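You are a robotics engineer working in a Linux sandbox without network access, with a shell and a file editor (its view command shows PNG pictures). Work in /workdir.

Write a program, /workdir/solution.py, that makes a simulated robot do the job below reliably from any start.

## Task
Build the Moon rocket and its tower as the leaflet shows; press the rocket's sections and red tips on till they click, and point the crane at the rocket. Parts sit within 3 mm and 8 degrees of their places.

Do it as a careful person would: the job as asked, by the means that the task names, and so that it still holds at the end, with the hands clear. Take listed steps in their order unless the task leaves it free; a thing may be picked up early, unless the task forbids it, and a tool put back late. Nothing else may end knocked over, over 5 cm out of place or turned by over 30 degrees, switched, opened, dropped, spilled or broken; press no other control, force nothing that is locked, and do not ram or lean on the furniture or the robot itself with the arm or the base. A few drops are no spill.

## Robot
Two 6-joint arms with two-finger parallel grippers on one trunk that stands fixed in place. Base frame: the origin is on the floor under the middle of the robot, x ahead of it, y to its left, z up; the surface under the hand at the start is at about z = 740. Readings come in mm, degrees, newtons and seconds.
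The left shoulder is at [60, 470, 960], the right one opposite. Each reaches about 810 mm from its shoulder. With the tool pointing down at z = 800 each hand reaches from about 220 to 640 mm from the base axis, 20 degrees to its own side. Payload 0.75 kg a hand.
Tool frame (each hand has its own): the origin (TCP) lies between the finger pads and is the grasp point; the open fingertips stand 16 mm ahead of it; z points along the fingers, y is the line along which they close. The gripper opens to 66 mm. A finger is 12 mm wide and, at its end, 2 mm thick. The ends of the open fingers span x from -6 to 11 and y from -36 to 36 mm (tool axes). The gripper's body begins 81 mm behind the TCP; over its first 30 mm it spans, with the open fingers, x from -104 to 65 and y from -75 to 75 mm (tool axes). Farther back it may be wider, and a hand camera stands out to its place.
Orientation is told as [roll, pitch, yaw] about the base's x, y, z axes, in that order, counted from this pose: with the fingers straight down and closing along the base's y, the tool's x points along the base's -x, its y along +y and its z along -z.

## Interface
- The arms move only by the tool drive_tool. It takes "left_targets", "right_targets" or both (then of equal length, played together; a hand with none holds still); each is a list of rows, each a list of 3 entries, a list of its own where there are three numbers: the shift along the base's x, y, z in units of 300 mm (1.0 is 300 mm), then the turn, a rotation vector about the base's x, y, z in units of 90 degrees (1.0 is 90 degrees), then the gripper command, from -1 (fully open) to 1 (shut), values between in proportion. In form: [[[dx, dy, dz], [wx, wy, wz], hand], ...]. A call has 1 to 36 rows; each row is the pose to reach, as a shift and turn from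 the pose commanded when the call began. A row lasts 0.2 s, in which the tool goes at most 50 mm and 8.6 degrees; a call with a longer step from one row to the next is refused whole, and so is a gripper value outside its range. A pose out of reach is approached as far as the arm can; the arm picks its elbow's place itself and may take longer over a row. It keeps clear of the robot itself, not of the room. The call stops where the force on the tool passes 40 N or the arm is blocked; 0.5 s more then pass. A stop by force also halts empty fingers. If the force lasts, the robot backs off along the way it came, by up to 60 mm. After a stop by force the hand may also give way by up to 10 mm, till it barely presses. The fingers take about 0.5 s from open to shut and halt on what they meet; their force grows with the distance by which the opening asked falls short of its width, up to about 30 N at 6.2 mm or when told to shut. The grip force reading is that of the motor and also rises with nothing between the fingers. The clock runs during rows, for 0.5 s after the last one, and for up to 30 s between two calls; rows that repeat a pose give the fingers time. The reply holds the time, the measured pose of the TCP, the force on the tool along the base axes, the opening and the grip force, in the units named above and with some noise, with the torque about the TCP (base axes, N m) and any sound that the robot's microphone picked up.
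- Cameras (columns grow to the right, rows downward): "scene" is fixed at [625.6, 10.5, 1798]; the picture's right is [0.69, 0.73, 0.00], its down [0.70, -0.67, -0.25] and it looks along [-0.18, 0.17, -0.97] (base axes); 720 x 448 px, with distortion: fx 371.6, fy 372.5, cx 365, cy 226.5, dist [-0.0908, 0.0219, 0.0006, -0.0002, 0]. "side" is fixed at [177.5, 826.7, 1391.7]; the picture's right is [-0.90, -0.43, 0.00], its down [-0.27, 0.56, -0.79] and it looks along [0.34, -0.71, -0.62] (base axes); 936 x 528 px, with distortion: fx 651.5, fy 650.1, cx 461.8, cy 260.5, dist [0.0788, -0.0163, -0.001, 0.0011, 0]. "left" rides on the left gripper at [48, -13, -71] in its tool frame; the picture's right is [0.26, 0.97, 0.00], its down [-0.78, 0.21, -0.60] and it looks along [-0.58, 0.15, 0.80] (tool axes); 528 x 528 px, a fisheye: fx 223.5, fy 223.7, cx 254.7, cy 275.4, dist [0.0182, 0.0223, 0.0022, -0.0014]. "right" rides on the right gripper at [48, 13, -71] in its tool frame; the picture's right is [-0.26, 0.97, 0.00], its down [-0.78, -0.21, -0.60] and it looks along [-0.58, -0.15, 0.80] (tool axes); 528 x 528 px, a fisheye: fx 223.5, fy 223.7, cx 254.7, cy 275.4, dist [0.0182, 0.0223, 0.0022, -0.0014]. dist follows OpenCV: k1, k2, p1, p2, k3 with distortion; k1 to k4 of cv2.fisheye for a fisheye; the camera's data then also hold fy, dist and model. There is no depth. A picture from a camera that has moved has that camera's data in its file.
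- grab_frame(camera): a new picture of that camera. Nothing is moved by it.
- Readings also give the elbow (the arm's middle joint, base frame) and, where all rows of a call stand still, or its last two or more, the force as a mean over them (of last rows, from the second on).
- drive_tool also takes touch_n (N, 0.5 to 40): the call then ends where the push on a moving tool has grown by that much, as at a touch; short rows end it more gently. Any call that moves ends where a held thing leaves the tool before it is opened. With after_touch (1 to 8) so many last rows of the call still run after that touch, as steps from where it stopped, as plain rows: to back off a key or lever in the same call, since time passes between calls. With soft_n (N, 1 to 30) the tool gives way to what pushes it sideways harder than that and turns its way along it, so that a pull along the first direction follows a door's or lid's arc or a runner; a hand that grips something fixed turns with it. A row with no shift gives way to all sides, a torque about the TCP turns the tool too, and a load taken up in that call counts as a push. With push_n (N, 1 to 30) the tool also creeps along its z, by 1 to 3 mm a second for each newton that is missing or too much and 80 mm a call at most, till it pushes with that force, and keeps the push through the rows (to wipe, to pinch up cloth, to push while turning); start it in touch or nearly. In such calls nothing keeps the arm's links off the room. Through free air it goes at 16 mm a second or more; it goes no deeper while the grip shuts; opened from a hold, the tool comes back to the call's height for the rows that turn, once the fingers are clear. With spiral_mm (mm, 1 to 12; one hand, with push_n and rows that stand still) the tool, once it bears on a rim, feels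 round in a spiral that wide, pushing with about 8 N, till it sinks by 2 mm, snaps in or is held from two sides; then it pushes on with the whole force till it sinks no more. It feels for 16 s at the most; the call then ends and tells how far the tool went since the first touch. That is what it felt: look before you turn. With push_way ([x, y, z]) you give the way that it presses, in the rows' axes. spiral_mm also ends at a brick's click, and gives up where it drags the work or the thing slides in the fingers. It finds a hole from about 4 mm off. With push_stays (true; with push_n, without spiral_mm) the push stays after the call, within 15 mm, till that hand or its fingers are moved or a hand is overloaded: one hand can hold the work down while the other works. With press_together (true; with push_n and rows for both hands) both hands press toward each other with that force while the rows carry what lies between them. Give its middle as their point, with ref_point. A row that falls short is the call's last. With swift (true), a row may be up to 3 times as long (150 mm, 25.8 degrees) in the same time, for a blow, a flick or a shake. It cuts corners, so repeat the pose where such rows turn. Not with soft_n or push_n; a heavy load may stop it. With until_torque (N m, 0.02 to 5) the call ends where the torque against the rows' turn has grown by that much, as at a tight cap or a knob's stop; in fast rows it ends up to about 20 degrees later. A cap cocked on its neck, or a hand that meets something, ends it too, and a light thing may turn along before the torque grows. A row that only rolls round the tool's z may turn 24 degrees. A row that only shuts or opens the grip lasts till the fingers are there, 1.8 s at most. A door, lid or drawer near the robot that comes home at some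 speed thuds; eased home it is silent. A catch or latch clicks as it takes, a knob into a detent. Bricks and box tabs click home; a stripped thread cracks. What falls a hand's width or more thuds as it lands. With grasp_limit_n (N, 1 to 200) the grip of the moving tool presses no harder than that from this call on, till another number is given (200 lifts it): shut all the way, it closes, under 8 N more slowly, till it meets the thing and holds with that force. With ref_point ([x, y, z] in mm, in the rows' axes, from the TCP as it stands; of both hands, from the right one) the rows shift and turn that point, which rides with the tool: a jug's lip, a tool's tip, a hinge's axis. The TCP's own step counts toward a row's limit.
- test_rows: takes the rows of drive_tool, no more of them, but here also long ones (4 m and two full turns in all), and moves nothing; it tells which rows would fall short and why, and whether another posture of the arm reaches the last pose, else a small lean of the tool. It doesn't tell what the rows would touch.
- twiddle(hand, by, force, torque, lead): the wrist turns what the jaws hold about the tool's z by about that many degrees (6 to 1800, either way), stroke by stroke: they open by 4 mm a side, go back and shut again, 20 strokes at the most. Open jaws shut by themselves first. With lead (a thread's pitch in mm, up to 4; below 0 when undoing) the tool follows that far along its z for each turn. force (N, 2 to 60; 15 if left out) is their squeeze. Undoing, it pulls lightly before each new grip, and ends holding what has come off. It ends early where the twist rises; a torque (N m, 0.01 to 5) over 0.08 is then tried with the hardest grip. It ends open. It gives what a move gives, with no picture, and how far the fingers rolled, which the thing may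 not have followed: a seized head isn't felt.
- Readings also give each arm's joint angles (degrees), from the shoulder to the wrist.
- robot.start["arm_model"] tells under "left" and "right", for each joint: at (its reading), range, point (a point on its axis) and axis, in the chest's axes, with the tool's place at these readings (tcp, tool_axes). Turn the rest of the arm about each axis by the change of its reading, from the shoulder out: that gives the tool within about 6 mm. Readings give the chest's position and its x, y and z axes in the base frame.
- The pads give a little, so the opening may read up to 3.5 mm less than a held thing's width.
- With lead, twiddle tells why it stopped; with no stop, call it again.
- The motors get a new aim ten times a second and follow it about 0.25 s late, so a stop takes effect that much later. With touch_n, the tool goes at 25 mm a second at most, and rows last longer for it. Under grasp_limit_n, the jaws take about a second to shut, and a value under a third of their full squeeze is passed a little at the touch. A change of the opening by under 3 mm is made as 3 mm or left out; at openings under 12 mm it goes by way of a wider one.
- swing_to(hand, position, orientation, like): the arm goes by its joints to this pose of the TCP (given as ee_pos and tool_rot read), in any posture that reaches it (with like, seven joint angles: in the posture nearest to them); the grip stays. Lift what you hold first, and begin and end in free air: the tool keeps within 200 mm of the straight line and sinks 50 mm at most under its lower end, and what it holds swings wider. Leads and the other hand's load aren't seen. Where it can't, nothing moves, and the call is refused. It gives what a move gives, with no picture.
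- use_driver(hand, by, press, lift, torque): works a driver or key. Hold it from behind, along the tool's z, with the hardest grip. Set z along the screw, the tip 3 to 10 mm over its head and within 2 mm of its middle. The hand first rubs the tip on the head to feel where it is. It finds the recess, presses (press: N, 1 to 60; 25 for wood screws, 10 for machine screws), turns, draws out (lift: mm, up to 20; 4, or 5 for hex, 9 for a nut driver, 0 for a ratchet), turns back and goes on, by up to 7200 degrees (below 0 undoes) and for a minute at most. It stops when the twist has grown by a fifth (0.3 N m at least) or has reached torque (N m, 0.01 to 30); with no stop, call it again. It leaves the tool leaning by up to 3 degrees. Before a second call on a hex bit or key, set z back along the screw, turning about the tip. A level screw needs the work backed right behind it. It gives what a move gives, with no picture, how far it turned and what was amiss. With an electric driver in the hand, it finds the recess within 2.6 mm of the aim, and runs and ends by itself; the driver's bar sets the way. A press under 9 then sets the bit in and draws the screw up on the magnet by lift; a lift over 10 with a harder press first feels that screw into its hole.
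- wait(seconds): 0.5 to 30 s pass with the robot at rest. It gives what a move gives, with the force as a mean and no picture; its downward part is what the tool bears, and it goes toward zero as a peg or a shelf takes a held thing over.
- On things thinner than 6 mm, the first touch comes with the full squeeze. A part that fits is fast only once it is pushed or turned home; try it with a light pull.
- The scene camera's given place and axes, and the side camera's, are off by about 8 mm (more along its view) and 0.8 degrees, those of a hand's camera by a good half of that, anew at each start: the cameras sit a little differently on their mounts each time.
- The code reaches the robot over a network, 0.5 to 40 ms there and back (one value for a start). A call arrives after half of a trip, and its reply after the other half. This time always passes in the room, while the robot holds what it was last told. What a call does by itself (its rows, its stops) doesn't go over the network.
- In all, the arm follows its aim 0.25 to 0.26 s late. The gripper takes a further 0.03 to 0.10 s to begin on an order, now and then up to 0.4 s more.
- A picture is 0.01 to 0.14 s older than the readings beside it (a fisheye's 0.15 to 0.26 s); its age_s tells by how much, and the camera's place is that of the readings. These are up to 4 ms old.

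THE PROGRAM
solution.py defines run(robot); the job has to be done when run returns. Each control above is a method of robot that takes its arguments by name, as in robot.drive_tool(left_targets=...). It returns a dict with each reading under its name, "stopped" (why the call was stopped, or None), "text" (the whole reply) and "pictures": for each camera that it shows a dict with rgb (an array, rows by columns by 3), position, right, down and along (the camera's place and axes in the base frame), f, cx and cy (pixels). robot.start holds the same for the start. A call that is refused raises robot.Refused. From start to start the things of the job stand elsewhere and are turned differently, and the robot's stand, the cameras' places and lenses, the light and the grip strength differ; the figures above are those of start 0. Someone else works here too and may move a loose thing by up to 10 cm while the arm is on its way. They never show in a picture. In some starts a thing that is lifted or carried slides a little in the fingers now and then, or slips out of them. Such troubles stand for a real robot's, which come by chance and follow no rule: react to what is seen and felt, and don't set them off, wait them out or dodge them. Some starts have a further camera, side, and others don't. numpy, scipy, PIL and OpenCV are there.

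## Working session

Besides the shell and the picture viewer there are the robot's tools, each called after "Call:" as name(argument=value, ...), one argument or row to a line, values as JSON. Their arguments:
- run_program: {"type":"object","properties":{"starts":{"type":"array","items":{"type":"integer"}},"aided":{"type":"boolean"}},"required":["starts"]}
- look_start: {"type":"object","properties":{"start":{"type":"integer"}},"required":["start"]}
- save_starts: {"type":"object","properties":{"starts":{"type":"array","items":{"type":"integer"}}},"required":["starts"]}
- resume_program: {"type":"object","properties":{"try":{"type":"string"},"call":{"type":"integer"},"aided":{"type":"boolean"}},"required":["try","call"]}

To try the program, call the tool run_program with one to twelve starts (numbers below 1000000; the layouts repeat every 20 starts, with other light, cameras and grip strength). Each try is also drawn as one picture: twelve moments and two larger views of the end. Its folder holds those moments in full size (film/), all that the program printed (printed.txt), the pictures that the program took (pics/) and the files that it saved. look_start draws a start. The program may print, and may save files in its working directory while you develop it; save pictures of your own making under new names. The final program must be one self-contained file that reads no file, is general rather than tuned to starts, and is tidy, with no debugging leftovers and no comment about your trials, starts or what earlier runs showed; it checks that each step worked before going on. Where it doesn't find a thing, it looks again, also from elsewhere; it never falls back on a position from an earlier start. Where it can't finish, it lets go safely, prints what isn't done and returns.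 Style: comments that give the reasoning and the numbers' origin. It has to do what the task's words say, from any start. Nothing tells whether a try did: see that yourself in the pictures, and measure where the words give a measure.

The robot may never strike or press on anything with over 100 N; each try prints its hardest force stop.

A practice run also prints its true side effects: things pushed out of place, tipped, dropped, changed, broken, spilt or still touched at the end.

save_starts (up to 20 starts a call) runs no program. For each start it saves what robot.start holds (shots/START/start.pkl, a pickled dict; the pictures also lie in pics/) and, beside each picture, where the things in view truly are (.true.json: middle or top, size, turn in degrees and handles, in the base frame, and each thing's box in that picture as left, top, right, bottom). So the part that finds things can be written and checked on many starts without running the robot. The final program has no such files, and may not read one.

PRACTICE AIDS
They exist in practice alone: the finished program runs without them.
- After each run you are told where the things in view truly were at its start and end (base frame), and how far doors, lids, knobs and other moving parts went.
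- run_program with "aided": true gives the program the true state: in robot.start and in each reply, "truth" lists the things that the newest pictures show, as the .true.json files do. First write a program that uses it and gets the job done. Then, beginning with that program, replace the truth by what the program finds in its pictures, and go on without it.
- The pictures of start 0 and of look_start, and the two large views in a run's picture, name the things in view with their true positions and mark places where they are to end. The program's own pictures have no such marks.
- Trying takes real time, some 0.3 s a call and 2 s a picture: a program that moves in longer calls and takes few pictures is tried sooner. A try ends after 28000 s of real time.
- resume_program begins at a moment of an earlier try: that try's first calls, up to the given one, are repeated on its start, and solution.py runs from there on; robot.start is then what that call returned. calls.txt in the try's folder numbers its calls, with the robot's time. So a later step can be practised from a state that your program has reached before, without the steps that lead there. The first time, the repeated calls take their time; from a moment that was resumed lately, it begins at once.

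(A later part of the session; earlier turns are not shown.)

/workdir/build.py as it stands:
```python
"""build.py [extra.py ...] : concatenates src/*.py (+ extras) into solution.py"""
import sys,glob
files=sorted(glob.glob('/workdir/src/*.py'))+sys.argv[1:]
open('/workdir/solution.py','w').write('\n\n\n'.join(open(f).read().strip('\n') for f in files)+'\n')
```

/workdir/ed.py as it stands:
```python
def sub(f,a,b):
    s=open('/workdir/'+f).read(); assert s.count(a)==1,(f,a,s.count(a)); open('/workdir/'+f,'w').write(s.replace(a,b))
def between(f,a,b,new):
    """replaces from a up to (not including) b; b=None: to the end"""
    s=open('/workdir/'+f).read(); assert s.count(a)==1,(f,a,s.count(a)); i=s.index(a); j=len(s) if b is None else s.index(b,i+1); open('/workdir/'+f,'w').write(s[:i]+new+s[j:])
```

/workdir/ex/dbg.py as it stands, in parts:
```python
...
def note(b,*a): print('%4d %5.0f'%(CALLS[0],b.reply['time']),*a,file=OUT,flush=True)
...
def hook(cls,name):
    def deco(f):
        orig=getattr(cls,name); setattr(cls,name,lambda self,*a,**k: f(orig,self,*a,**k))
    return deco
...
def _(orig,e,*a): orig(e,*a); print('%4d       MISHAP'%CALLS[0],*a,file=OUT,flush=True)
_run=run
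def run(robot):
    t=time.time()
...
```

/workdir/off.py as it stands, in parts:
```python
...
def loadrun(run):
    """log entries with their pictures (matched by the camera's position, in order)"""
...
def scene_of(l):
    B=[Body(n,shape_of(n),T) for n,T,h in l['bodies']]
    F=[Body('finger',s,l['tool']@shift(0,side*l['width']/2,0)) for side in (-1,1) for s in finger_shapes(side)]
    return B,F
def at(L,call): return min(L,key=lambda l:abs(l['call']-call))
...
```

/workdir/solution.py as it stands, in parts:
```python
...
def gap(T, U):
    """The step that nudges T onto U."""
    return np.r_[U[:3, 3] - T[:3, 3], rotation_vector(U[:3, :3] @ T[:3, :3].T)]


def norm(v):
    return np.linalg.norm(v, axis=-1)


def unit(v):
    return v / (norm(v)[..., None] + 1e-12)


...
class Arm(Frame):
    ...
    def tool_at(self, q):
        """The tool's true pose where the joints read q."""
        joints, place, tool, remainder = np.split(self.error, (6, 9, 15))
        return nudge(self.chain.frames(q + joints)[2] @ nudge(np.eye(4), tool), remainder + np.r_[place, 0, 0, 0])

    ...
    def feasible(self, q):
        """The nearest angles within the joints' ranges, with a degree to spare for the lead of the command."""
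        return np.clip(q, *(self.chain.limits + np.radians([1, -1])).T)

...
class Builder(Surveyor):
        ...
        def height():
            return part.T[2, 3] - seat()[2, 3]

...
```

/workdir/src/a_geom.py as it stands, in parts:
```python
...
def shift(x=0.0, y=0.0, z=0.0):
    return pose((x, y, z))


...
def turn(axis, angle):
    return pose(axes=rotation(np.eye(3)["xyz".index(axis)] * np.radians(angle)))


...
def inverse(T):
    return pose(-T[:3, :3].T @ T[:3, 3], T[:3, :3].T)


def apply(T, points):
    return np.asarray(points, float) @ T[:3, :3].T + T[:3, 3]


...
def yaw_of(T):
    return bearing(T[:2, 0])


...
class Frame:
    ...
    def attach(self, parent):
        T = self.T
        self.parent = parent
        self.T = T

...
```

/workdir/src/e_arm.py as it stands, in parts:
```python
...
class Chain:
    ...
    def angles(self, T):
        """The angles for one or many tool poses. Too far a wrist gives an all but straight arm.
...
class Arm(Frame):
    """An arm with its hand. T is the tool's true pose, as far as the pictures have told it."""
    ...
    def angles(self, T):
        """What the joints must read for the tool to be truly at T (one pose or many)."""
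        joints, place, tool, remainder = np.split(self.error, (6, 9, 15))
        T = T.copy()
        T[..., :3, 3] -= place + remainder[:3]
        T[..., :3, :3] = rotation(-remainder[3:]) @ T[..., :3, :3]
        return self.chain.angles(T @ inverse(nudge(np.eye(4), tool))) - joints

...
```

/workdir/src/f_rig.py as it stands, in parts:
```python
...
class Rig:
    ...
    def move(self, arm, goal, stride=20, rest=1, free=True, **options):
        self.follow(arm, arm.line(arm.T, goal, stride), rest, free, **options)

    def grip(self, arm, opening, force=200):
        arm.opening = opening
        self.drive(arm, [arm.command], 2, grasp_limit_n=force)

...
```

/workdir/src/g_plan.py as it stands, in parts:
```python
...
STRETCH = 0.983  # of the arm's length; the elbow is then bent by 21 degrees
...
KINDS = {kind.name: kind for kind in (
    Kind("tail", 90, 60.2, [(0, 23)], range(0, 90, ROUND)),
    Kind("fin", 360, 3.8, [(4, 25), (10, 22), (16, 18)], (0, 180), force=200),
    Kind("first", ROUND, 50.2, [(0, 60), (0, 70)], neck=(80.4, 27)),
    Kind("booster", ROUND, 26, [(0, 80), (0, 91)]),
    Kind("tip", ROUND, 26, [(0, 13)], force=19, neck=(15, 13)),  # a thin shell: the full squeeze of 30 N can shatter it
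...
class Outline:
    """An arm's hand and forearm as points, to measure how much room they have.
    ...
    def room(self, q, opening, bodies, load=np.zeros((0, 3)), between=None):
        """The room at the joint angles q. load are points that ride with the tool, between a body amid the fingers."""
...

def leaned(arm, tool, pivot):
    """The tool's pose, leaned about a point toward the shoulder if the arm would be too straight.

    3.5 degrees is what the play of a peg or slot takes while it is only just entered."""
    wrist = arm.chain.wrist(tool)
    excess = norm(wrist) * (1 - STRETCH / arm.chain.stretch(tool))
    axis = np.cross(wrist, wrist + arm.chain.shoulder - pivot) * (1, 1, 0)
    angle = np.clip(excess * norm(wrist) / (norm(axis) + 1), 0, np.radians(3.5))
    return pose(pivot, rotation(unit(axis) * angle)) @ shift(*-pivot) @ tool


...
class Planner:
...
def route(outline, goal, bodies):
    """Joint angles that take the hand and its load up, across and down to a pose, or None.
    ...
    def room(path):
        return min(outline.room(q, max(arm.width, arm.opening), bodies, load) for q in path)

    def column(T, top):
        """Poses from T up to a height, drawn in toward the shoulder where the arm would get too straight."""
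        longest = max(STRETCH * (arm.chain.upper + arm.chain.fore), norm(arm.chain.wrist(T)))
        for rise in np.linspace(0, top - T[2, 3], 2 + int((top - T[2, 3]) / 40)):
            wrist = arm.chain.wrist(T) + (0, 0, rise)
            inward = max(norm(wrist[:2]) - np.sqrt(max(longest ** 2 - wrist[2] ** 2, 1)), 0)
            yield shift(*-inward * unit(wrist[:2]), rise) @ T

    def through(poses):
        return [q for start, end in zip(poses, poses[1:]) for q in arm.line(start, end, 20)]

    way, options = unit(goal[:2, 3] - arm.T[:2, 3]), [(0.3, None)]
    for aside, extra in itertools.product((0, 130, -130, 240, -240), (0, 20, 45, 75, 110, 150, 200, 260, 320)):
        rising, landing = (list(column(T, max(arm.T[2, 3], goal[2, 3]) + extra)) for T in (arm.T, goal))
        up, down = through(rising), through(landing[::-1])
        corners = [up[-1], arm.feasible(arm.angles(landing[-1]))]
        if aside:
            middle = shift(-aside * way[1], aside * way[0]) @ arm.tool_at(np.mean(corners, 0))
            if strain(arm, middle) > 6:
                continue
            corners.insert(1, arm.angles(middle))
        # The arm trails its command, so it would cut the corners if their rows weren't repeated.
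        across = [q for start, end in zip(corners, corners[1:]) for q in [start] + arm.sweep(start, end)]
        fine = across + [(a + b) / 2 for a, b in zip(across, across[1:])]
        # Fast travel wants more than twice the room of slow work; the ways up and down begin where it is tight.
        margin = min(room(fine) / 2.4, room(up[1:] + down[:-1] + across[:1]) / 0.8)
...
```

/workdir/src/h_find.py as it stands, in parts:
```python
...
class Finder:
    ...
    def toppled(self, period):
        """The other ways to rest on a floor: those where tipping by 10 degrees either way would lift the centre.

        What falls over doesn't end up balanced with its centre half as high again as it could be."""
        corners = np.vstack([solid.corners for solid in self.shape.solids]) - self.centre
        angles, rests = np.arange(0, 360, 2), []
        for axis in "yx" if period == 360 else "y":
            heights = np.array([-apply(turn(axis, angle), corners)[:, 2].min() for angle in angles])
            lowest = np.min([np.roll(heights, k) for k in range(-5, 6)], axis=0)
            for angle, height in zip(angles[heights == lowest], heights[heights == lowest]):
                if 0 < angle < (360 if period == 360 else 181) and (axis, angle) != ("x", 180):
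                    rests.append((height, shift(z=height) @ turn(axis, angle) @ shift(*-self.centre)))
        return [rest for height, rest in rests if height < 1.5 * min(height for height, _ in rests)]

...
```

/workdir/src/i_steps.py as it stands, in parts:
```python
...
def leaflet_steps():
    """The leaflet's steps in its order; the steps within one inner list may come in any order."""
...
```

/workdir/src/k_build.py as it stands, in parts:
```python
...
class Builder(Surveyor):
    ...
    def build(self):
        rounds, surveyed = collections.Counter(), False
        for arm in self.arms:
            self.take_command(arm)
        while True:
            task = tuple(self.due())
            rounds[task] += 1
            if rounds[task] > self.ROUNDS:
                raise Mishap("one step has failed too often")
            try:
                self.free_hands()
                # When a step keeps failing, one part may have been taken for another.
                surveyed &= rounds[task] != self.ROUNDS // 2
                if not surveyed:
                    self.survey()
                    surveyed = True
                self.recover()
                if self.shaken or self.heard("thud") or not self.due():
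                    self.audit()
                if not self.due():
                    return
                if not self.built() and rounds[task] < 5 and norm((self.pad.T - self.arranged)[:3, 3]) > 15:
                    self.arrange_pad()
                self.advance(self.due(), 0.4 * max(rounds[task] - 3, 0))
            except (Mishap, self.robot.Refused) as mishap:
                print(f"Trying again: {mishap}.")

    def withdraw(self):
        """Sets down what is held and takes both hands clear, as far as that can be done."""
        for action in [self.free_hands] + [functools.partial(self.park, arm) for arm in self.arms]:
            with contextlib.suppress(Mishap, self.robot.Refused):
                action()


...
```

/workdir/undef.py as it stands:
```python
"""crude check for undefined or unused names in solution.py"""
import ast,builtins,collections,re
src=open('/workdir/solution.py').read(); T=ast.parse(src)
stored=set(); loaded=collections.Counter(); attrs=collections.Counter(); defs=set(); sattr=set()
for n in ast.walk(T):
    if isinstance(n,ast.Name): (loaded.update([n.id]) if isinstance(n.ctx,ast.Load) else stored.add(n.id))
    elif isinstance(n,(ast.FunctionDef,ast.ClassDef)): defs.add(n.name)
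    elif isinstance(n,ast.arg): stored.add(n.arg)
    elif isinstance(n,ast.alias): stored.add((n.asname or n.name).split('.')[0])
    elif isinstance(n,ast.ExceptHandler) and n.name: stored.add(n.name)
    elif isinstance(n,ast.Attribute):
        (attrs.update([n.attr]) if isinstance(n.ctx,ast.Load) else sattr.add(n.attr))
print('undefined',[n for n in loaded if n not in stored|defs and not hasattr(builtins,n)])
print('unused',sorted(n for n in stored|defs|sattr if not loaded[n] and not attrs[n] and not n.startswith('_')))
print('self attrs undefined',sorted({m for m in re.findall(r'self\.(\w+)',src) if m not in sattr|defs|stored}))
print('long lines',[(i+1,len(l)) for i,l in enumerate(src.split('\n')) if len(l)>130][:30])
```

```bash
cd /workdir && python - <<'EOF'
from ed import sub
sub('src/h_find.py','height < 1.5 * min','height < 1.6 * min')
sub('src/h_find.py',"What falls over doesn't end up balanced with its centre half as high again as it could be.","What falls over doesn't end up balanced with its centre much higher than it could be.")
EOF
for r in runs/0{15,16,28,32,33,35,36,37,38}_*; do echo "$(basename $r): $(grep -E 'MISHAP' $r/log.txt | sed -E 's/ +MISHAP the / /; s/isn.t where it was/MOVED/' | head -7 | tr -s ' ' | tr '\n' ';' | cut -c1-200) $(grep -cE 'LOST.*pad' $r/log.txt) $(grep -c DRAW $r/log.txt)"; done; tail -8 runs/038_start88/log.txt | cut -c1-200
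```

```text
015_start21:  320 red tip isn't home; 358 red tip isn't home; 398 red tip isn't home; 436 red tip isn't home; 469 red tip isn't home; 482 booster isn't in its place; 527 red tip isn't home; 0 0
015_start22:  313 green tray MOVED; 319 green tray MOVED; 325 green tray MOVED; 331 green tray MOVED; 337 green tray MOVED; 343 green tray MOVED; 349 green tray MOVED; 0 0
015_start25:  147 fin MOVED; 161 fin MOVED; 176 fin MOVED; 191 fin MOVED; 206 fin MOVED; 221 fin MOVED; 234 fin MOVED; 0 0
016_start21:  236 tip MOVED; 474 capsule isn't home; 0 0
016_start22:  0 0
016_start23:  156 fin MOVED; 168 MISHAP something near the fin has been moved; 180 fin MOVED; 192 MISHAP something near the fin has been moved; 359 booster can't be brought to its place by either hand; 369 MISHAP  0 0
016_start25:  522 MISHAP there is no room on the way; 540 MISHAP there is no room on the way; 560 MISHAP there is no room on the way; 579 MISHAP there is no room on the way; 599 MISHAP there is no room on the way; 0 0
028_start26:  395 ring MOVED; 421 ring has shifted in the fingers; 501 pad has been moved; 766 pad has been moved; 788 pad isn't to be found; 17 0
028_start27:  234 fin isn't home; 668 escape tower isn't home; 674 escape MOVED; 701 escape can't be brought to its place by either hand; 792 escape is nowhere to be seen; 819 escape can't be brought to its place  0 0
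028_start43:  333 MISHAP something near the ring has been moved; 561 lower tower section isn't home; 570 MISHAP there is no room on the way; 588 MISHAP there is no room on the way; 0 0
028_start45:  0 0
032_start48:  268 tip MOVED; 281 tip MOVED; 396 MISHAP something near the second has been moved; 466 MISHAP something near the third has been moved; 515 capsule can't be brought to its place by either hand; 0 0
032_start49:  120 fin isn't home; 182 MISHAP something near the first has been moved; 236 booster MOVED; 0 0
032_start50:  282 tip can't be brought to its place by either hand; 290 tip can't be brought to its place by either hand; 298 tip can't be brought to its place by either hand; 306 tip can't be brought to its place 0 0
032_start51:  307 ring MOVED; 0 0
033_start60:  112 pad has been moved; 164 tail MOVED; 174 MISHAP something near the tail has been moved; 208 MISHAP something near the fin has been moved; 308 MISHAP something near the fin has been moved; 397 MISH 112 2
033_start64:  36 pad has been moved; 371 booster didn't find its seat; 871 crane can't be brought to its place by either hand; 879 crane can't be brought to its place by either hand; 887 crane can't be brought to  20 2
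033_start70:  571 crane has shifted in the fingers; 0 1
033_start72:  222 booster can't be brought to its place by either hand; 0 0
035_start64:  164 arm was stopped on its way; 166 first has slipped out; 186 arm was stopped on its way; 188 first has slipped out; 410 second MOVED; 0 1
035_start73:  457 black ring didn't find its seat; 475 ring MOVED; 4 0
035_start74:  0 0
035_start75:  91 MISHAP something near the fin has been moved; 342 ring MOVED; 0 0
036_start76:  422 MISHAP something near the capsule has been moved; 0 0
036_start77:  567 escape MOVED; 0 0
036_start78:  500 tower sits too far askew in the fingers; 0 0
036_start79:  334 second MOVED; 0 0
037_start80:  235 tip MOVED; 0 1
037_start81:  0 0
037_start82:  207 tip MOVED; 0 0
037_start85:  352 tip isn't in its place; 0 0
037_start87:  365 tip MOVED; 377 tip MOVED; 430 MISHAP something near the ring has been moved; 0 0
038_start83:  255 MISHAP there is no room on the way; 274 MISHAP there is no room on the way; 291 MISHAP there is no room on the way; 307 MISHAP there is no room on the way; 323 MISHAP there is no room on the way; 0 0
038_start86:  37 tail MOVED; 0 0
038_start88:  0 1
038_start89:  0 0
038_start90:  222 booster has shifted in the fingers; 0 1
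038_start91:  265 tip MOVED; 0 0
038_start92:  0 0
           FIND booster 0.72 [637. 363. 744.] yaw 1 lean 0 views 12 cpu 3.6
           FIND tip 0.89 [588. 364. 757.] yaw -78 lean 99 views 12 cpu 2.8
           FIND capsule 0.83 [ 447. -180.  744.] yaw 1 lean 0 views 12 cpu 0.6
  34    86  DRAW_PAD
  35   122  travel right [ 280. -520. 1040.] [0.6 1.4 1.8] q [-12. -27. 117.   1.  89. -14.] bias [-0.1  0.   0.   0.  -0.  -0.1]
  37   131  travel left [500. 105. 822.] [-2.1 -0.7  0.8] q [-42.  46.  65.   9.  61. -28.] bias [ 0.2  0.1 -0.2 -0.1  0.1  0.2]
  38   131     missed pad 0.10/768
real 428 cpu 151
```

```bash
cd /workdir && python - <<'EOF'
from ed import sub
K='src/k_build.py'
sub(K,'''                print(f"Trying again: {mishap}.")
''','''                print(f"Trying again: {mishap}.")
            except Exception as error:  # a fit that breaks down, say; what is known of the table is then in doubt
                print(f"Trying again: {error!r}.")
                surveyed = False
''')
sub(K,'''            with contextlib.suppress(Mishap, self.robot.Refused):
                action()
''','''            with contextlib.suppress(Exception):
                action()
''')
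sub('ex/dbg.py','_run=run\n','''_print=print
def print(*a,**k):
    if 'file' not in k and sys.exc_info()[0] not in (None,Mishap): _print('EXC',traceback.format_exc(),file=OUT,flush=True)
    _print(*a,**k)
_run=run
''')
EOF
cat > ex/drop.py <<'EOF'
# practice only: lets some parts fall from a low height, to exercise the recovery
import zlib
DROPPED=set(); RND=[None]
DROP_KINDS='tail first booster tip ring second third capsule escape tower'.split(); DROP_P=0.35
@hook(Surveyor,'travel')
def _(orig,b,arm,goal):
    if RND[0] is None: RND[0]=np.random.default_rng(zlib.crc32(b.robot.start['pictures']['left']['rgb'].tobytes()))
    part=arm.held
    if part and part.name in DROP_KINDS and id(part) not in DROPPED:
        DROPPED.add(id(part))
        if RND[0].random()<DROP_P:
            h=RND[0].uniform(10,45); up=shift(*RND[0].normal(size=2)*3,h)@arm.T
            b.move(arm,leaned(arm,up,part.T[:3,3]),15,rest=0); note(b,'INJECT drop',part.name,round(h+20))
            w=arm.opening; b.grip(arm,KINDS[part.name].opening); b.grip(arm,w,KINDS[part.name].force)
    orig(b,arm,goal)
EOF
cat > ex/padshift.py <<'EOF'
# practice only: the pad is believed to be elsewhere, as if it had been moved
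SHIFTED=[]
@hook(Builder,'arrange_pad')
def _(orig,b):
    if not SHIFTED:
        SHIFTED.append(1); r=np.random.default_rng(); a=r.uniform(0,6.28); d=r.uniform(40,90)
        T=shift(d*np.cos(a),d*np.sin(a))@b.pad.T@turn('z',r.uniform(-20,20)); note(b,'INJECT pad',b.pad.T[:2,3],yaw_of(b.pad.T),'->',T[:2,3],yaw_of(T)); b.pad.T=T
    orig(b)
EOF
python build.py; python undef.py; python build.py ex/dbg.py ex/drop.py ex/padshift.py; export OMP_NUM_THREADS=1; python - <<'EOF'
from off import *
L=loadrun('038_start83'); l=at(L,255)
start=pickle.load(open('shots/3/start.pkl','rb'))
arm=Arm('left',start); O=Outline(arm)
B,F=scene_of(l)
arm.q=arm.angles(l['tool']); arm.T=l['tool']; arm.width=24.6; arm.opening=0
held=[b for b,x in zip(B,l['bodies']) if x[2]=='left'][0]; held.attach(arm); arm.held=held
pad=[b for b in B if b.name=='pad'][0]
st=leaflet_steps()[3][0]
for yaw in range(150,270,15):
    place=shift(0,0,st.entry+25)@pad.T@shift(st.aside)@st.local@turn('z',yaw)
    goal=leaned(arm,place@inverse(held.local),place[:3,3]); p=route(O,goal,B)
    load=apply(held.local,KINDS['booster'].skin); oth=[b for b in B if b is not held]
    print(yaw,None if p is None else (len(p),min(O.room(q,24.6,oth,load) for q in p)))
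EOF
(python rs.py a > /tmp/rs_a.txt 2>&1 & python rs.py b > /tmp/rs_b.txt 2>&1; wait); cat /tmp/rs_a.txt /tmp/rs_b.txt | cut -c1-200
```

```text
undefined []
unused []
self attrs undefined []
long lines []
150 (39, np.float64(0.3390643098540281))
165 None
180 (28, np.float64(1.0256401396579442))
195 (28, np.float64(1.4375445148840222))
210 (29, np.float64(1.443761646373647))
225 (28, np.float64(1.6129281667197997))
240 (41, np.float64(0.6365954626786504))
255 None
016_start21 p 0.77/0.93 g 0.73/0.77 b 0.57/0.61 off [5.1 0.3] cpu 58 
    fir62 sec78 tai84 tow90 tow88 boo78 boo82 rin92 thi88 cra90 tip97 fin96 fin94 fin94 fin91 cap87 esc79 tip95L 
016_start23 p 0.83/0.95 g 0.70/0.75 b 0.52/0.55 off [-2.9 -4.5] cpu 62 
    fir69 sec71 tai82 tow82 tow80 boo78 boo82 rin88 thi81 cra87 tip95 fin92 fin90 fin91 fin89 cap79 esc79 tip82L 
028_start26 p 0.65/0.88 g 0.65/0.66 b 0.46/0.51 off [-7.5  2.1] cpu 63 
    fir61 sec66 tai75 tow83 tow77 boo83 rin87 thi80 cra87 tip97 tip96 fin90 fin92 fin88 fin92 cap82 esc73 boo75 
028_start43 p 0.79/0.93 g 0.43/0.46 b 0.36/0.48 off [-2.3 -0.3] cpu 64 
    fir68 sec81 tai79 tow81 tow79 boo86 boo81 rin92 thi87 cra86 tip97 fin94 fin90 fin92 fin92 cap79 esc75 tip88L 
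032_start48 p 0.83/0.93 g 0.63/0.64 b 0.44/0.56 off [ 6.3 -3.7] cpu 63 
    fir61 sec78 tai87 tow89 tow88 boo79 rin95 thi86 cra96 tip97 fin93 fin95 fin91 fin93 cap88 esc81 boo75 tip94L 
032_start50 p 0.61/0.87 g 0.44/0.45 b 0.62/0.68 off [-4.9  2.1] cpu 64 
    fir72 tai86 tow77 tow84 boo80 boo81 rin87 thi74 cra91 tip97 fin93 fin90 fin88 fin93 cap89 esc77 sec66 tip95L 
033_start60 p 0.83/0.93 g 0.52/0.63 b 0.49/0.63 off [5.9 0.7] cpu 51 
    fir77 sec67 tai78 tow87 tow86 boo90 boo85 rin92 thi87 cra95 tip97 tip97 fin94 fin92 fin86 fin88 cap88 esc85 
033_start70 p 0.78/0.88 g 0.61/0.71 b 0.58/0.65 off [-2.4  0.6] cpu 58 
    fir69 sec71 tai78 tow83 tow83 boo84 boo76 rin89 thi81 cra89 tip97 fin90 fin89 fin83 fin91 cap86 esc83 tip94L 
016_start22 p 0.83/0.92 g 0.45/0.56 b 0.62/0.64 off [2.2 0.5] cpu 63 
    fir63 sec64 tai80 tow76 tow85 boo83 boo83 rin91 thi82 cra90 tip97 fin95 fin90 fin92 fin92 cap89 esc79 tip92L 
016_start25 p 0.84/0.90 g 0.45/0.57 b 0.37/0.38 off [-5.   4.5] cpu 54 
    fir63 sec66 tai71 tow82 tow85 boo90 boo87 rin94 thi87 cra90 tip97 tip96 fin92 fin90 fin89 fin89 cap82 esc78 
028_start27 p 0.76/0.87 g 0.82/0.83 b 0.41/0.43 off [-4.6  2. ] cpu 72 
    fir63 sec67 tai79 tow78 tow77 boo87 rin92 thi83 cra92 tip97 fin93 fin88 fin91 fin94 cap84 esc79 boo71 tip95L 
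028_start45 p 0.83/0.92 g 0.75/0.82 b 0.43/0.45 off [-4.5  1.5] cpu 52 
    fir76 sec68 tai82 tow84 tow86 boo92 boo91 rin94 thi85 cra89 tip97 tip97 fin93 fin92 fin91 fin94 cap85 esc77 
032_start49 p 0.77/0.90 g 0.46/0.49 b 0.49/0.55 off [2.5 0.6] cpu 56 
    fir72 sec73 tai80 tow83 tow84 boo83 boo77 rin93 thi81 cra93 tip97 fin90 fin89 fin90 fin91 cap88 esc81 tip92L 
032_start51 p 0.74/0.87 g 0.66/0.71 b 0.54/0.66 off [-4.8 -4.4] cpu 67 
    fir72 sec77 tai81 tow89 tow87 rin88 thi84 cra95 tip97 fin91 fin90 fin92 fin91 cap88 esc80 boo81 boo79 tip94L 
033_start64 p 0.84/0.91 g 0.53/0.55 b 0.37/0.56 off [-7.3 -2.7] cpu 93 
    sec61 tow74 tow88 rin77 thi79 cra90 tip79 fin87 fin90 fin88 fin89 esc78 fir78 tai82 boo83 boo77 tip93L cap80 
033_start72 p 0.87/0.93 g 0.36/0.40 b 0.53/0.61 off [ 7.9 -2.3] cpu 52 
    fir64 sec77 tai82 tow88 tow87 boo91 boo91 rin93 thi81 cra92 tip97 fin93 fin86 fin90 fin89 cap88 esc80 tip92L 
```

```bash
cd /workdir && python - <<'EOF'
from ed import sub,between
G='src/g_plan.py'
sub(G,'def leaned(arm, tool, pivot):','def leaned(arm, tool, pivot, most=3.5):')
sub(G,'0, np.radians(3.5))','0, np.radians(most))')
between(G,'''    def column(T, top):''','''    def through(poses):''','''    def column(T, top, lean):
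        """Poses from T up to a height. Where the arm would get too straight, the hand is leaned and then drawn in."""
        longest = max(STRETCH * (arm.chain.upper + arm.chain.fore), norm(arm.chain.wrist(T)))
        yield T
        for rise in np.linspace(0, top - T[2, 3], 2 + int((top - T[2, 3]) / 40))[1:]:
            high = leaned(arm, shift(0, 0, rise) @ T, T[:3, 3] + (0, 0, rise), min(lean, rise / 5))
            wrist = arm.chain.wrist(high)
            inward = max(norm(wrist[:2]) - np.sqrt(max(longest ** 2 - wrist[2] ** 2, 1)), 0)
            yield shift(*-inward * unit(wrist[:2])) @ high

''')
between(G,'''    for aside, extra in itertools.product((0, 130''','''        if aside:
''','''    asides, extras = (0, 130, -130, 240, -240), (0, 20, 45, 75, 110, 150, 200, 260, 320)
    for lean, aside, extra in itertools.product((0, 12), asides, extras):
        rising, landing = (list(column(T, max(arm.T[2, 3], goal[2, 3]) + extra, lean)) for T in (arm.T, goal))
        up, down = through(rising), through(landing[::-1])
        corners = [up[-1], arm.feasible(arm.angles(landing[-1]))]
        if lean and min(q[4] for q in corners) < np.radians(14):  # the wrist would be all but straight
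            continue
''')
EOF
python build.py; python undef.py; awk 'length>120' solution.py; python build.py ex/dbg.py ex/drop.py ex/padshift.py; export OMP_NUM_THREADS=1; python - <<'EOF'
from off import *
L=loadrun('038_start83'); l=at(L,255)
start=pickle.load(open('shots/3/start.pkl','rb'))
arm=Arm('left',start); O=Outline(arm)
B,F=scene_of(l)
arm.q=arm.angles(l['tool']); arm.T=l['tool']; arm.width=24.6; arm.opening=0
held=[b for b,x in zip(B,l['bodies']) if x[2]=='left'][0]; held.attach(arm); arm.held=held
pad=[b for b in B if b.name=='pad'][0]
st=leaflet_steps()[3][0]
for yaw in range(150,270,15):
    place=shift(0,0,st.entry+25)@pad.T@shift(st.aside)@st.local@turn('z',yaw); t=time.time()
    goal=leaned(arm,place@inverse(held.local),place[:3,3]); p=route(O,goal,B)
    load=apply(held.local,KINDS['booster'].skin); oth=[b for b in B if b is not held]
    T=[arm.T]+[arm.tool_at(q) for q in p]; G=np.array([gap(a,b) for a,b in zip(T,T[1:])])
    print(yaw,None if p is None else (len(p),min(O.room(q,24.6,oth,load) for q in p)),norm(G[:,:3]).max(),np.degrees(norm(G[:,3:]).max()),np.degrees(abs(np.diff(p,axis=0)).max()),time.time()-t)
EOF
```

```text
undefined []
unused []
self attrs undefined []
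long lines []
150 (29, np.float64(1.4218198342953254)) 25.61604848150274 5.219391756503787 5.176542464975504 5.138384819030762
165 (29, np.float64(1.4666997426409807)) 26.0127732491838 3.934719984426064 4.437743698681974 5.067782878875732
180 (28, np.float64(1.0256401396579442)) 26.953595733528566 2.8409896002840043 4.807019194494856 0.5597138404846191
195 (28, np.float64(1.4375445148840222)) 27.62722312561665 1.7652419198323548 4.807019194494862 0.5794095993041992
210 (29, np.float64(1.443761646373647)) 25.783521663515003 0.6997997664138035 4.973414036482499 0.5676436424255371
225 (28, np.float64(1.6129281667197997)) 27.778500159478813 1.695776229144409 4.807019194494856 0.563917875289917
240 (41, np.float64(0.6365954626786504)) 24.8856903722413 2.87893230831341 5.174907938195787 1.3630547523498535
255 (33, np.float64(1.4209432454705173)) 20.791927813993173 3.447493586666569 5.220096379672015 5.3098225593566895
```

Call:
run_program(
  starts=[108,103,104,107],
  aided=true,
)

```text
start 108: the program ran to its end; ended at 1185 s after 533 calls; force stops 0; side effects: rk nose0 is still touched; picture: runs/039_start108/film.png
truly, at the start (base frame, mm): launch pad middle [533.0, 130.0, 758.0], turned -150.0 degrees; tail section middle [549.0, 454.0, 765.0], turned -143.0 degrees; red tail fin middle [432.0, 434.0, 761.0], turned -90.0 degrees; red tail fin middle [432.0, 339.0, 761.0], turned -90.0 degrees; red tail fin middle [474.0, 434.0, 761.0], turned -90.0 degrees; red tail fin middle [474.0, 339.0, 761.0], turned -90.0 degrees; strap-on booster middle [635.0, 370.0, 797.0], turned -90.0 degrees; tower section middle [635.0, -180.0, 800.0], turned -90.0 degrees; strap-on booster middle [635.0, 310.0, 797.0], turned -90.0 degrees; tower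 section middle [635.0, -240.0, 800.0], turned -90.0 degrees; yellow crane middle [535.0, -203.0, 759.0], turned -90.0 degrees; first stage middle [632.0, 445.0, 788.0], turned -90.0 degrees; black interstage ring middle [448.0, -103.0, 756.0], turned -90.0 degrees; second stage middle [632.0, -103.0, 776.0], turned -90.0 degrees; third stage middle [540.0, -95.0, 767.0], turned -90.0 degrees; silver capsule middle [448.0, -177.0, 761.0], turned -90.0 degrees
truly, at the end (base frame, mm): launch pad middle [517.0, 135.0, 758.0], turned -150.0 degrees; tail section middle [483.0, 115.0, 783.0], turned 165.0 degrees; red tail fin middle [493.0, 155.0, 779.0], turned 75.0 degrees; red tail fin middle [472.0, 76.0, 779.0], turned -105.0 degrees; red tail fin middle [443.0, 125.0, 779.0], turned 165.0 degrees; red tail fin middle [522.0, 104.0, 779.0], turned -17.0 degrees; strap-on booster middle [444.0, 93.0, 815.0], turned -57.0 degrees; tower section middle [635.0, -180.0, 800.0], turned -90.0 degrees; strap-on booster middle [521.0, 138.0, 815.0], turned -29.0 degrees; tower section middle [635.0, -240.0, 800.0], turned -90.0 degrees; yellow crane middle [535.0, -203.0, 759.0], turned -90.0 degrees; first stage middle [483.0, 115.0, 841.0], turned -124.0 degrees; black interstage ring middle [448.0, -103.0, 756.0], turned -90.0 degrees; second stage middle [632.0, -103.0, 776.0], turned -90.0 degrees; third stage middle [540.0, -95.0, 767.0], turned -90.0 degrees; silver capsule middle [448.0, -177.0, 761.0], turned -90.0 degrees
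Trying again: the pad has been moved.
Trying again: the booster isn't in the fingers.
Trying again: the booster isn't in the fingers.
Trying again: the booster isn't where it was.
Trying again: the booster can't be brought to its place by either hand.
Trying again: something near the booster has been moved.
Trying again: the booster can't be brought to its place by either hand.
Trying again: the tip isn't in the fingers.
Trying again: the tip isn't where it was.
Trying again: the tip sits too far askew in the fingers.
Trying again: row 2 steps farther than a row can; nothing moved.
Trying again: row 1 steps farther than a row can; nothing moved.
Trying again: row 1 steps farther than a row can; nothing moved.
Trying again: row 1 steps farther than a row can; nothing moved.
Trying again: row 1 steps farther than a row can; nothing moved.
Trying again: row 1 steps farther than a row can; nothing moved.
Trying again: row 1 steps farther than a row can; nothing moved.
Trying again: row 1 steps farther than a row can; nothing moved.
Trying again: row 1 steps farther than a row can; nothing moved.
Giving up: one step has failed too often.
Not done: red tip, black ring, second stage, third stage, capsule, escape tower, lower tower section, upper tower section, crane

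start 103: the program ran to its end; ended at 768 s after 225 calls; force stops 0; side effects: none; picture: runs/039_start103/film.png
truly, at the start (base frame, mm): launch pad middle [405.0, -68.0, 758.0], turned 90.0 degrees; tail section middle [389.0, 308.0, 765.0], turned -91.0 degrees; red tail fin middle [281.0, 300.0, 761.0], turned -91.0 degrees; red tail fin middle [279.0, 205.0, 761.0], turned -91.0 degrees; red tail fin middle [323.0, 299.0, 761.0], turned -91.0 degrees; red tail fin middle [321.0, 204.0, 761.0], turned -91.0 degrees; strap-on booster middle [483.0, 231.0, 797.0], turned -91.0 degrees; tower section middle [485.0, -330.0, 800.0], turned -90.0 degrees; strap-on booster middle [481.0, 171.0, 797.0], turned -91.0 degrees; tower section middle [485.0, -390.0, 800.0], turned -90.0 degrees; yellow crane middle [395.0, -389.0, 759.0], turned -80.0 degrees; first stage middle [481.0, 306.0, 788.0], turned -91.0 degrees; black interstage ring middle [298.0, -253.0, 756.0], turned -90.0 degrees; second stage middle [482.0, -253.0, 776.0], turned -90.0 degrees; third stage middle [390.0, -245.0, 767.0], turned -90.0 degrees; silver capsule middle [298.0, -327.0, 761.0], turned -90.0 degrees
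truly, at the end (base frame, mm): launch pad middle [405.0, -68.0, 758.0], turned 90.0 degrees; tail section middle [299.0, 51.0, 772.0], turned -166.0 degrees; red tail fin middle [281.0, 300.0, 761.0], turned -91.0 degrees; red tail fin middle [279.0, 205.0, 761.0], turned -91.0 degrees; red tail fin middle [323.0, 298.0, 761.0], turned -91.0 degrees; red tail fin middle [321.0, 204.0, 761.0], turned -91.0 degrees; strap-on booster middle [483.0, 230.0, 797.0], turned -91.0 degrees; tower section middle [485.0, -330.0, 800.0], turned -90.0 degrees; strap-on booster middle [481.0, 171.0, 797.0], turned -91.0 degrees; tower section middle [485.0, -390.0, 800.0], turned -90.0 degrees; yellow crane middle [395.0, -389.0, 759.0], turned -80.0 degrees; first stage middle [481.0, 306.0, 788.0], turned -91.0 degrees; black interstage ring middle [298.0, -253.0, 756.0], turned -90.0 degrees; second stage middle [482.0, -253.0, 776.0], turned -90.0 degrees; third stage middle [390.0, -245.0, 767.0], turned -90.0 degrees; silver capsule middle [298.0, -327.0, 761.0], turned -90.0 degrees
Trying again: the pad has been moved.
Trying again: the tail isn't where it was.
Trying again: the tail isn't where it was.
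Trying again: the tail isn't where it was.
Trying again: the tail isn't where it was.
Trying again: the tail faces another way.
Trying again: the tail faces another way.
Trying again: the tail isn't where it was.
Trying again: the tail was in the fingers' way.
Trying again: the tail faces another way.
Trying again: the tail isn't where it was.
Trying again: the tail isn't where it was.
Giving up: one step has failed too often.
Not done: tail section, fin, fin, fin, fin, first stage, booster, booster, red tip, red tip, black ring, second stage, third stage, capsule, escape tower, lower tower section, upper tower section, crane

start 104: the program ran to its end; ended at 893 s after 244 calls; force stops 0; side effects: none; picture: runs/039_start104/film.png
truly, at the start (base frame, mm): launch pad middle [494.0, 20.0, 758.0], turned 127.0 degrees; tail section middle [540.0, 345.0, 765.0], turned -90.0 degrees; red tail fin middle [432.0, 334.0, 761.0], turned -90.0 degrees; red tail fin middle [432.0, 239.0, 761.0], turned -90.0 degrees; red tail fin middle [474.0, 334.0, 761.0], turned -90.0 degrees; red tail fin middle [474.0, 239.0, 761.0], turned -90.0 degrees; strap-on booster middle [635.0, 270.0, 797.0], turned -90.0 degrees; tower section middle [677.0, -278.0, 800.0], turned -88.0 degrees; strap-on booster middle [635.0, 210.0, 797.0], turned -90.0 degrees; tower section middle [678.0, -338.0, 800.0], turned -88.0 degrees; yellow crane middle [577.0, -303.0, 759.0], turned -88.0 degrees; first stage middle [632.0, 345.0, 788.0], turned -90.0 degrees; black interstage ring middle [488.0, -206.0, 756.0], turned -88.0 degrees; second stage middle [672.0, -201.0, 776.0], turned -88.0 degrees; third stage middle [579.0, -196.0, 767.0], turned -88.0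 degrees; silver capsule middle [490.0, -280.0, 761.0], turned -88.0 degrees
truly, at the end (base frame, mm): launch pad middle [494.0, 20.0, 758.0], turned 127.0 degrees; tail section middle [540.0, 345.0, 765.0], turned -90.0 degrees; red tail fin middle [432.0, 334.0, 761.0], turned -90.0 degrees; red tail fin middle [432.0, 239.0, 761.0], turned -90.0 degrees; red tail fin middle [474.0, 334.0, 761.0], turned -90.0 degrees; red tail fin middle [474.0, 239.0, 761.0], turned -90.0 degrees; strap-on booster middle [635.0, 270.0, 797.0], turned -90.0 degrees; tower section middle [677.0, -278.0, 800.0], turned -88.0 degrees; strap-on booster middle [635.0, 210.0, 797.0], turned -90.0 degrees; tower section middle [678.0, -338.0, 800.0], turned -88.0 degrees; yellow crane middle [577.0, -303.0, 759.0], turned -88.0 degrees; first stage middle [632.0, 345.0, 788.0], turned -90.0 degrees; black interstage ring middle [488.0, -206.0, 756.0], turned -88.0 degrees; second stage middle [672.0, -201.0, 776.0], turned -88.0 degrees; third stage middle [579.0, -196.0, 767.0], turned -88.0 degrees; silver capsule middle [490.0, -280.0, 761.0], turned -88.0 degrees
Trying again: the leaflet, the trays and the pad weren't all found.
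Trying again: the leaflet, the trays and the pad weren't all found.
Trying again: the leaflet, the trays and the pad weren't all found.
Trying again: the leaflet, the trays and the pad weren't all found.
Trying again: the leaflet, the trays and the pad weren't all found.
Trying again: the leaflet, the trays and the pad weren't all found.
Trying again: the leaflet, the trays and the pad weren't all found.
Trying again: the leaflet, the trays and the pad weren't all found.
Trying again: the leaflet, the trays and the pad weren't all found.
Trying again: the leaflet, the trays and the pad weren't all found.
Trying again: the leaflet, the trays and the pad weren't all found.
Trying again: the leaflet, the trays and the pad weren't all found.
Giving up: one step has failed too often.
Not done: tail section, fin, fin, fin, fin, first stage, booster, booster, red tip, red tip, black ring, second stage, third stage, capsule, escape tower, lower tower section, upper tower section, crane

start 107: the program ran to its end; ended at 2585 s after 1048 calls; force stops 0; side effects: none; picture: runs/039_start107/film.png
truly, at the start (base frame, mm): launch pad middle [478.0, -27.0, 758.0], turned -122.0 degrees; tail section middle [440.0, 295.0, 765.0], turned -90.0 degrees; red tail fin middle [332.0, 284.0, 761.0], turned -90.0 degrees; red tail fin middle [332.0, 189.0, 761.0], turned -90.0 degrees; red tail fin middle [374.0, 284.0, 761.0], turned -90.0 degrees; red tail fin middle [374.0, 189.0, 761.0], turned -90.0 degrees; strap-on booster middle [535.0, 220.0, 797.0], turned -90.0 degrees; tower section middle [542.0, -336.0, 800.0], turned -96.0 degrees; strap-on booster middle [535.0, 160.0, 797.0], turned -90.0 degrees; tower section middle [536.0, -396.0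, 800.0], turned -96.0 degrees; yellow crane middle [440.0, -348.0, 759.0], turned -96.0 degrees; first stage middle [532.0, 295.0, 788.0], turned -90.0 degrees; black interstage ring middle [363.0, -240.0, 756.0], turned -96.0 degrees; second stage middle [546.0, -259.0, 776.0], turned -96.0 degrees; third stage middle [456.0, -242.0, 767.0], turned -96.0 degrees; silver capsule middle [356.0, -314.0, 761.0], turned -96.0 degrees
truly, at the end (base frame, mm): launch pad middle [478.0, -27.0, 758.0], turned -122.0 degrees; tail section middle [457.0, -60.0, 783.0], turned -167.0 degrees; red tail fin middle [466.0, -100.0, 779.0], turned -77.0 degrees; red tail fin middle [447.0, -21.0, 779.0], turned 104.0 degrees; red tail fin middle [496.0, -51.0, 779.0], turned 13.0 degrees; red tail fin middle [417.0, -70.0, 779.0], turned -167.0 degrees; strap-on booster middle [433.0, -98.0, 815.0], turned 76.0 degrees; tower section middle [542.0, -336.0, 800.0], turned -96.0 degrees; strap-on booster middle [480.0, -23.0, 815.0], turned -178.0 degrees; tower section middle [536.0, -396.0, 800.0], turned -96.0 degrees; yellow crane middle [440.0, -348.0, 759.0], turned -96.0 degrees; first stage middle [457.0, -60.0, 841.0], turned -33.0 degrees; black interstage ring middle [457.0, -60.0, 889.0], turned -150.0 degrees; second stage middle [457.0, -60.0, 925.0], turned -26.0 degrees; third stage middle [457.0, -60.0, 972.0], turned -142.0 degrees; silver capsule middle [359.0, -303.0, 761.0], turned -96.0 degrees
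Trying again: the pad has been moved.
Trying again: the booster isn't where it was.
Trying again: the booster can't be brought to its place by either hand.
Trying again: the booster can't be brought to its place by either hand.
Trying again: the booster isn't in the fingers.
Trying again: the booster can't be brought to its place by either hand.
Trying again: the tip isn't in the fingers.
Trying again: the tip isn't where it was.
Trying again: the tip can't be brought to its place by either hand.
Trying again: the tip isn't where it was.
Trying again: the tip can't be brought to its place by either hand.
Trying again: the tip can't be brought to its place by either hand.
Trying again: the tip can't be brought to its place by either hand.
Trying again: the third isn't in the fingers.
Trying again: the capsule isn't in the fingers.
Trying again: the capsule can't be brought to its place by either hand.
Trying again: the capsule can't be brought to its place by either hand.
Trying again: the capsule can't be brought to its place by either hand.
Trying again: the capsule can't be brought to its place by either hand.
Trying again: the capsule isn't in the fingers.
Trying again: the capsule can't be brought to its place by either hand.
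Trying again: the capsule can't be brought to its place by either hand.
Trying again: the capsule can't be brought to its place by either hand.
Trying again: the capsule can't be brought to its place by either hand.
Trying again: the capsule can't be brought to its place by either hand.
Trying again: the capsule can't be brought to its place by either hand.
Giving up: one step has failed too often.
Not done: capsule, escape tower, lower tower section, upper tower section, crane
```

```bash
cd /workdir; grep -E "FIND|MISHAP|EXC" runs/039_start104/log.txt | head -24 | cut -c1-160; ls runs/039_start104/pics | head -20
```

```text
           FIND leaflet 0.33 [556. 427. 740.] yaw -30 lean 0 views 1 cpu 0.2
           FIND green tray 0.00 views 1 cpu 0.2
           FIND blue tray 0.87 [ 563. -268.  740.] yaw 1 lean 0 views 1 cpu 0.3
           FIND pad 0.37 [702. 555. 740.] yaw 179 lean 0 views 1 cpu 0.7
           FIND leaflet 0.33 [541. 428. 740.] yaw -25 lean 0 views 1 cpu 0.2
           FIND green tray 0.00 views 1 cpu 0.3
           FIND pad 0.33 [706. 556. 740.] yaw 177 lean 0 views 1 cpu 0.7
           FIND leaflet 0.32 [872. 420. 740.] yaw 52 lean 0 views 1 cpu 0.3
           FIND green tray 0.71 [570. 283. 740.] yaw -5 lean 0 views 1 cpu 0.3
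           FIND pad 0.40 [814. 597. 740.] yaw 47 lean 0 views 1 cpu 0.7
           FIND leaflet 0.46 [569. 143. 740.] yaw -51 lean 0 views 1 cpu 0.3
           FIND pad 0.20 [ 582. -220.  740.] yaw -172 lean 0 views 1 cpu 0.4
           FIND pad 0.35 [855. 579. 740.] yaw -10 lean 0 views 1 cpu 0.4
           FIND pad 0.17 [ 588. -256.  740.] yaw 169 lean 0 views 1 cpu 0.9
           FIND pad 0.34 [847. 574. 740.] yaw -164 lean 0 views 1 cpu 0.6
           FIND pad 0.17 [ 581. -257.  740.] yaw 166 lean 0 views 1 cpu 1.1
  23       MISHAP the leaflet, the trays and the pad weren't all found
           FIND leaflet 0.27 [554. 422. 740.] yaw -21 lean 0 views 1 cpu 0.2
           FIND green tray 0.00 views 1 cpu 0.3
           FIND blue tray 0.89 [ 564. -268.  740.] yaw 2 lean 0 views 1 cpu 0.3
           FIND pad 0.30 [720. 551. 740.] yaw -3 lean 0 views 1 cpu 0.7
           FIND leaflet 0.35 [538. 425. 740.] yaw -25 lean 0 views 1 cpu 0.2
           FIND green tray 0.00 views 1 cpu 0.3
           FIND pad 0.32 [709. 544. 740.] yaw 167 lean 0 views 1 cpu 0.8
000_left.json
000_left.png
000_right.json
000_right.png
000_scene.json
000_scene.png
000_side.json
000_side.png
007_scene.json
007_scene.png
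008_scene.json
008_scene.png
011_left.json
011_left.png
015_right.json
015_right.png
020_left.json
020_left.png
025_right.json
025_right.png
```

```bash
cd /workdir && python - <<'EOF'
import cv2,numpy as np
r='runs/039_start104/pics/'
a=cv2.imread(r+'007_scene.png'); b=cv2.resize(cv2.imread(r+'011_left.png'),(448,448),interpolation=cv2.INTER_AREA); c=cv2.resize(cv2.imread(r+'015_right.png'),(448,448),interpolation=cv2.INTER_AREA)
cv2.imwrite('v/a.png',np.hstack([a,b,c]))
EOF
```

```text
(no output)
```

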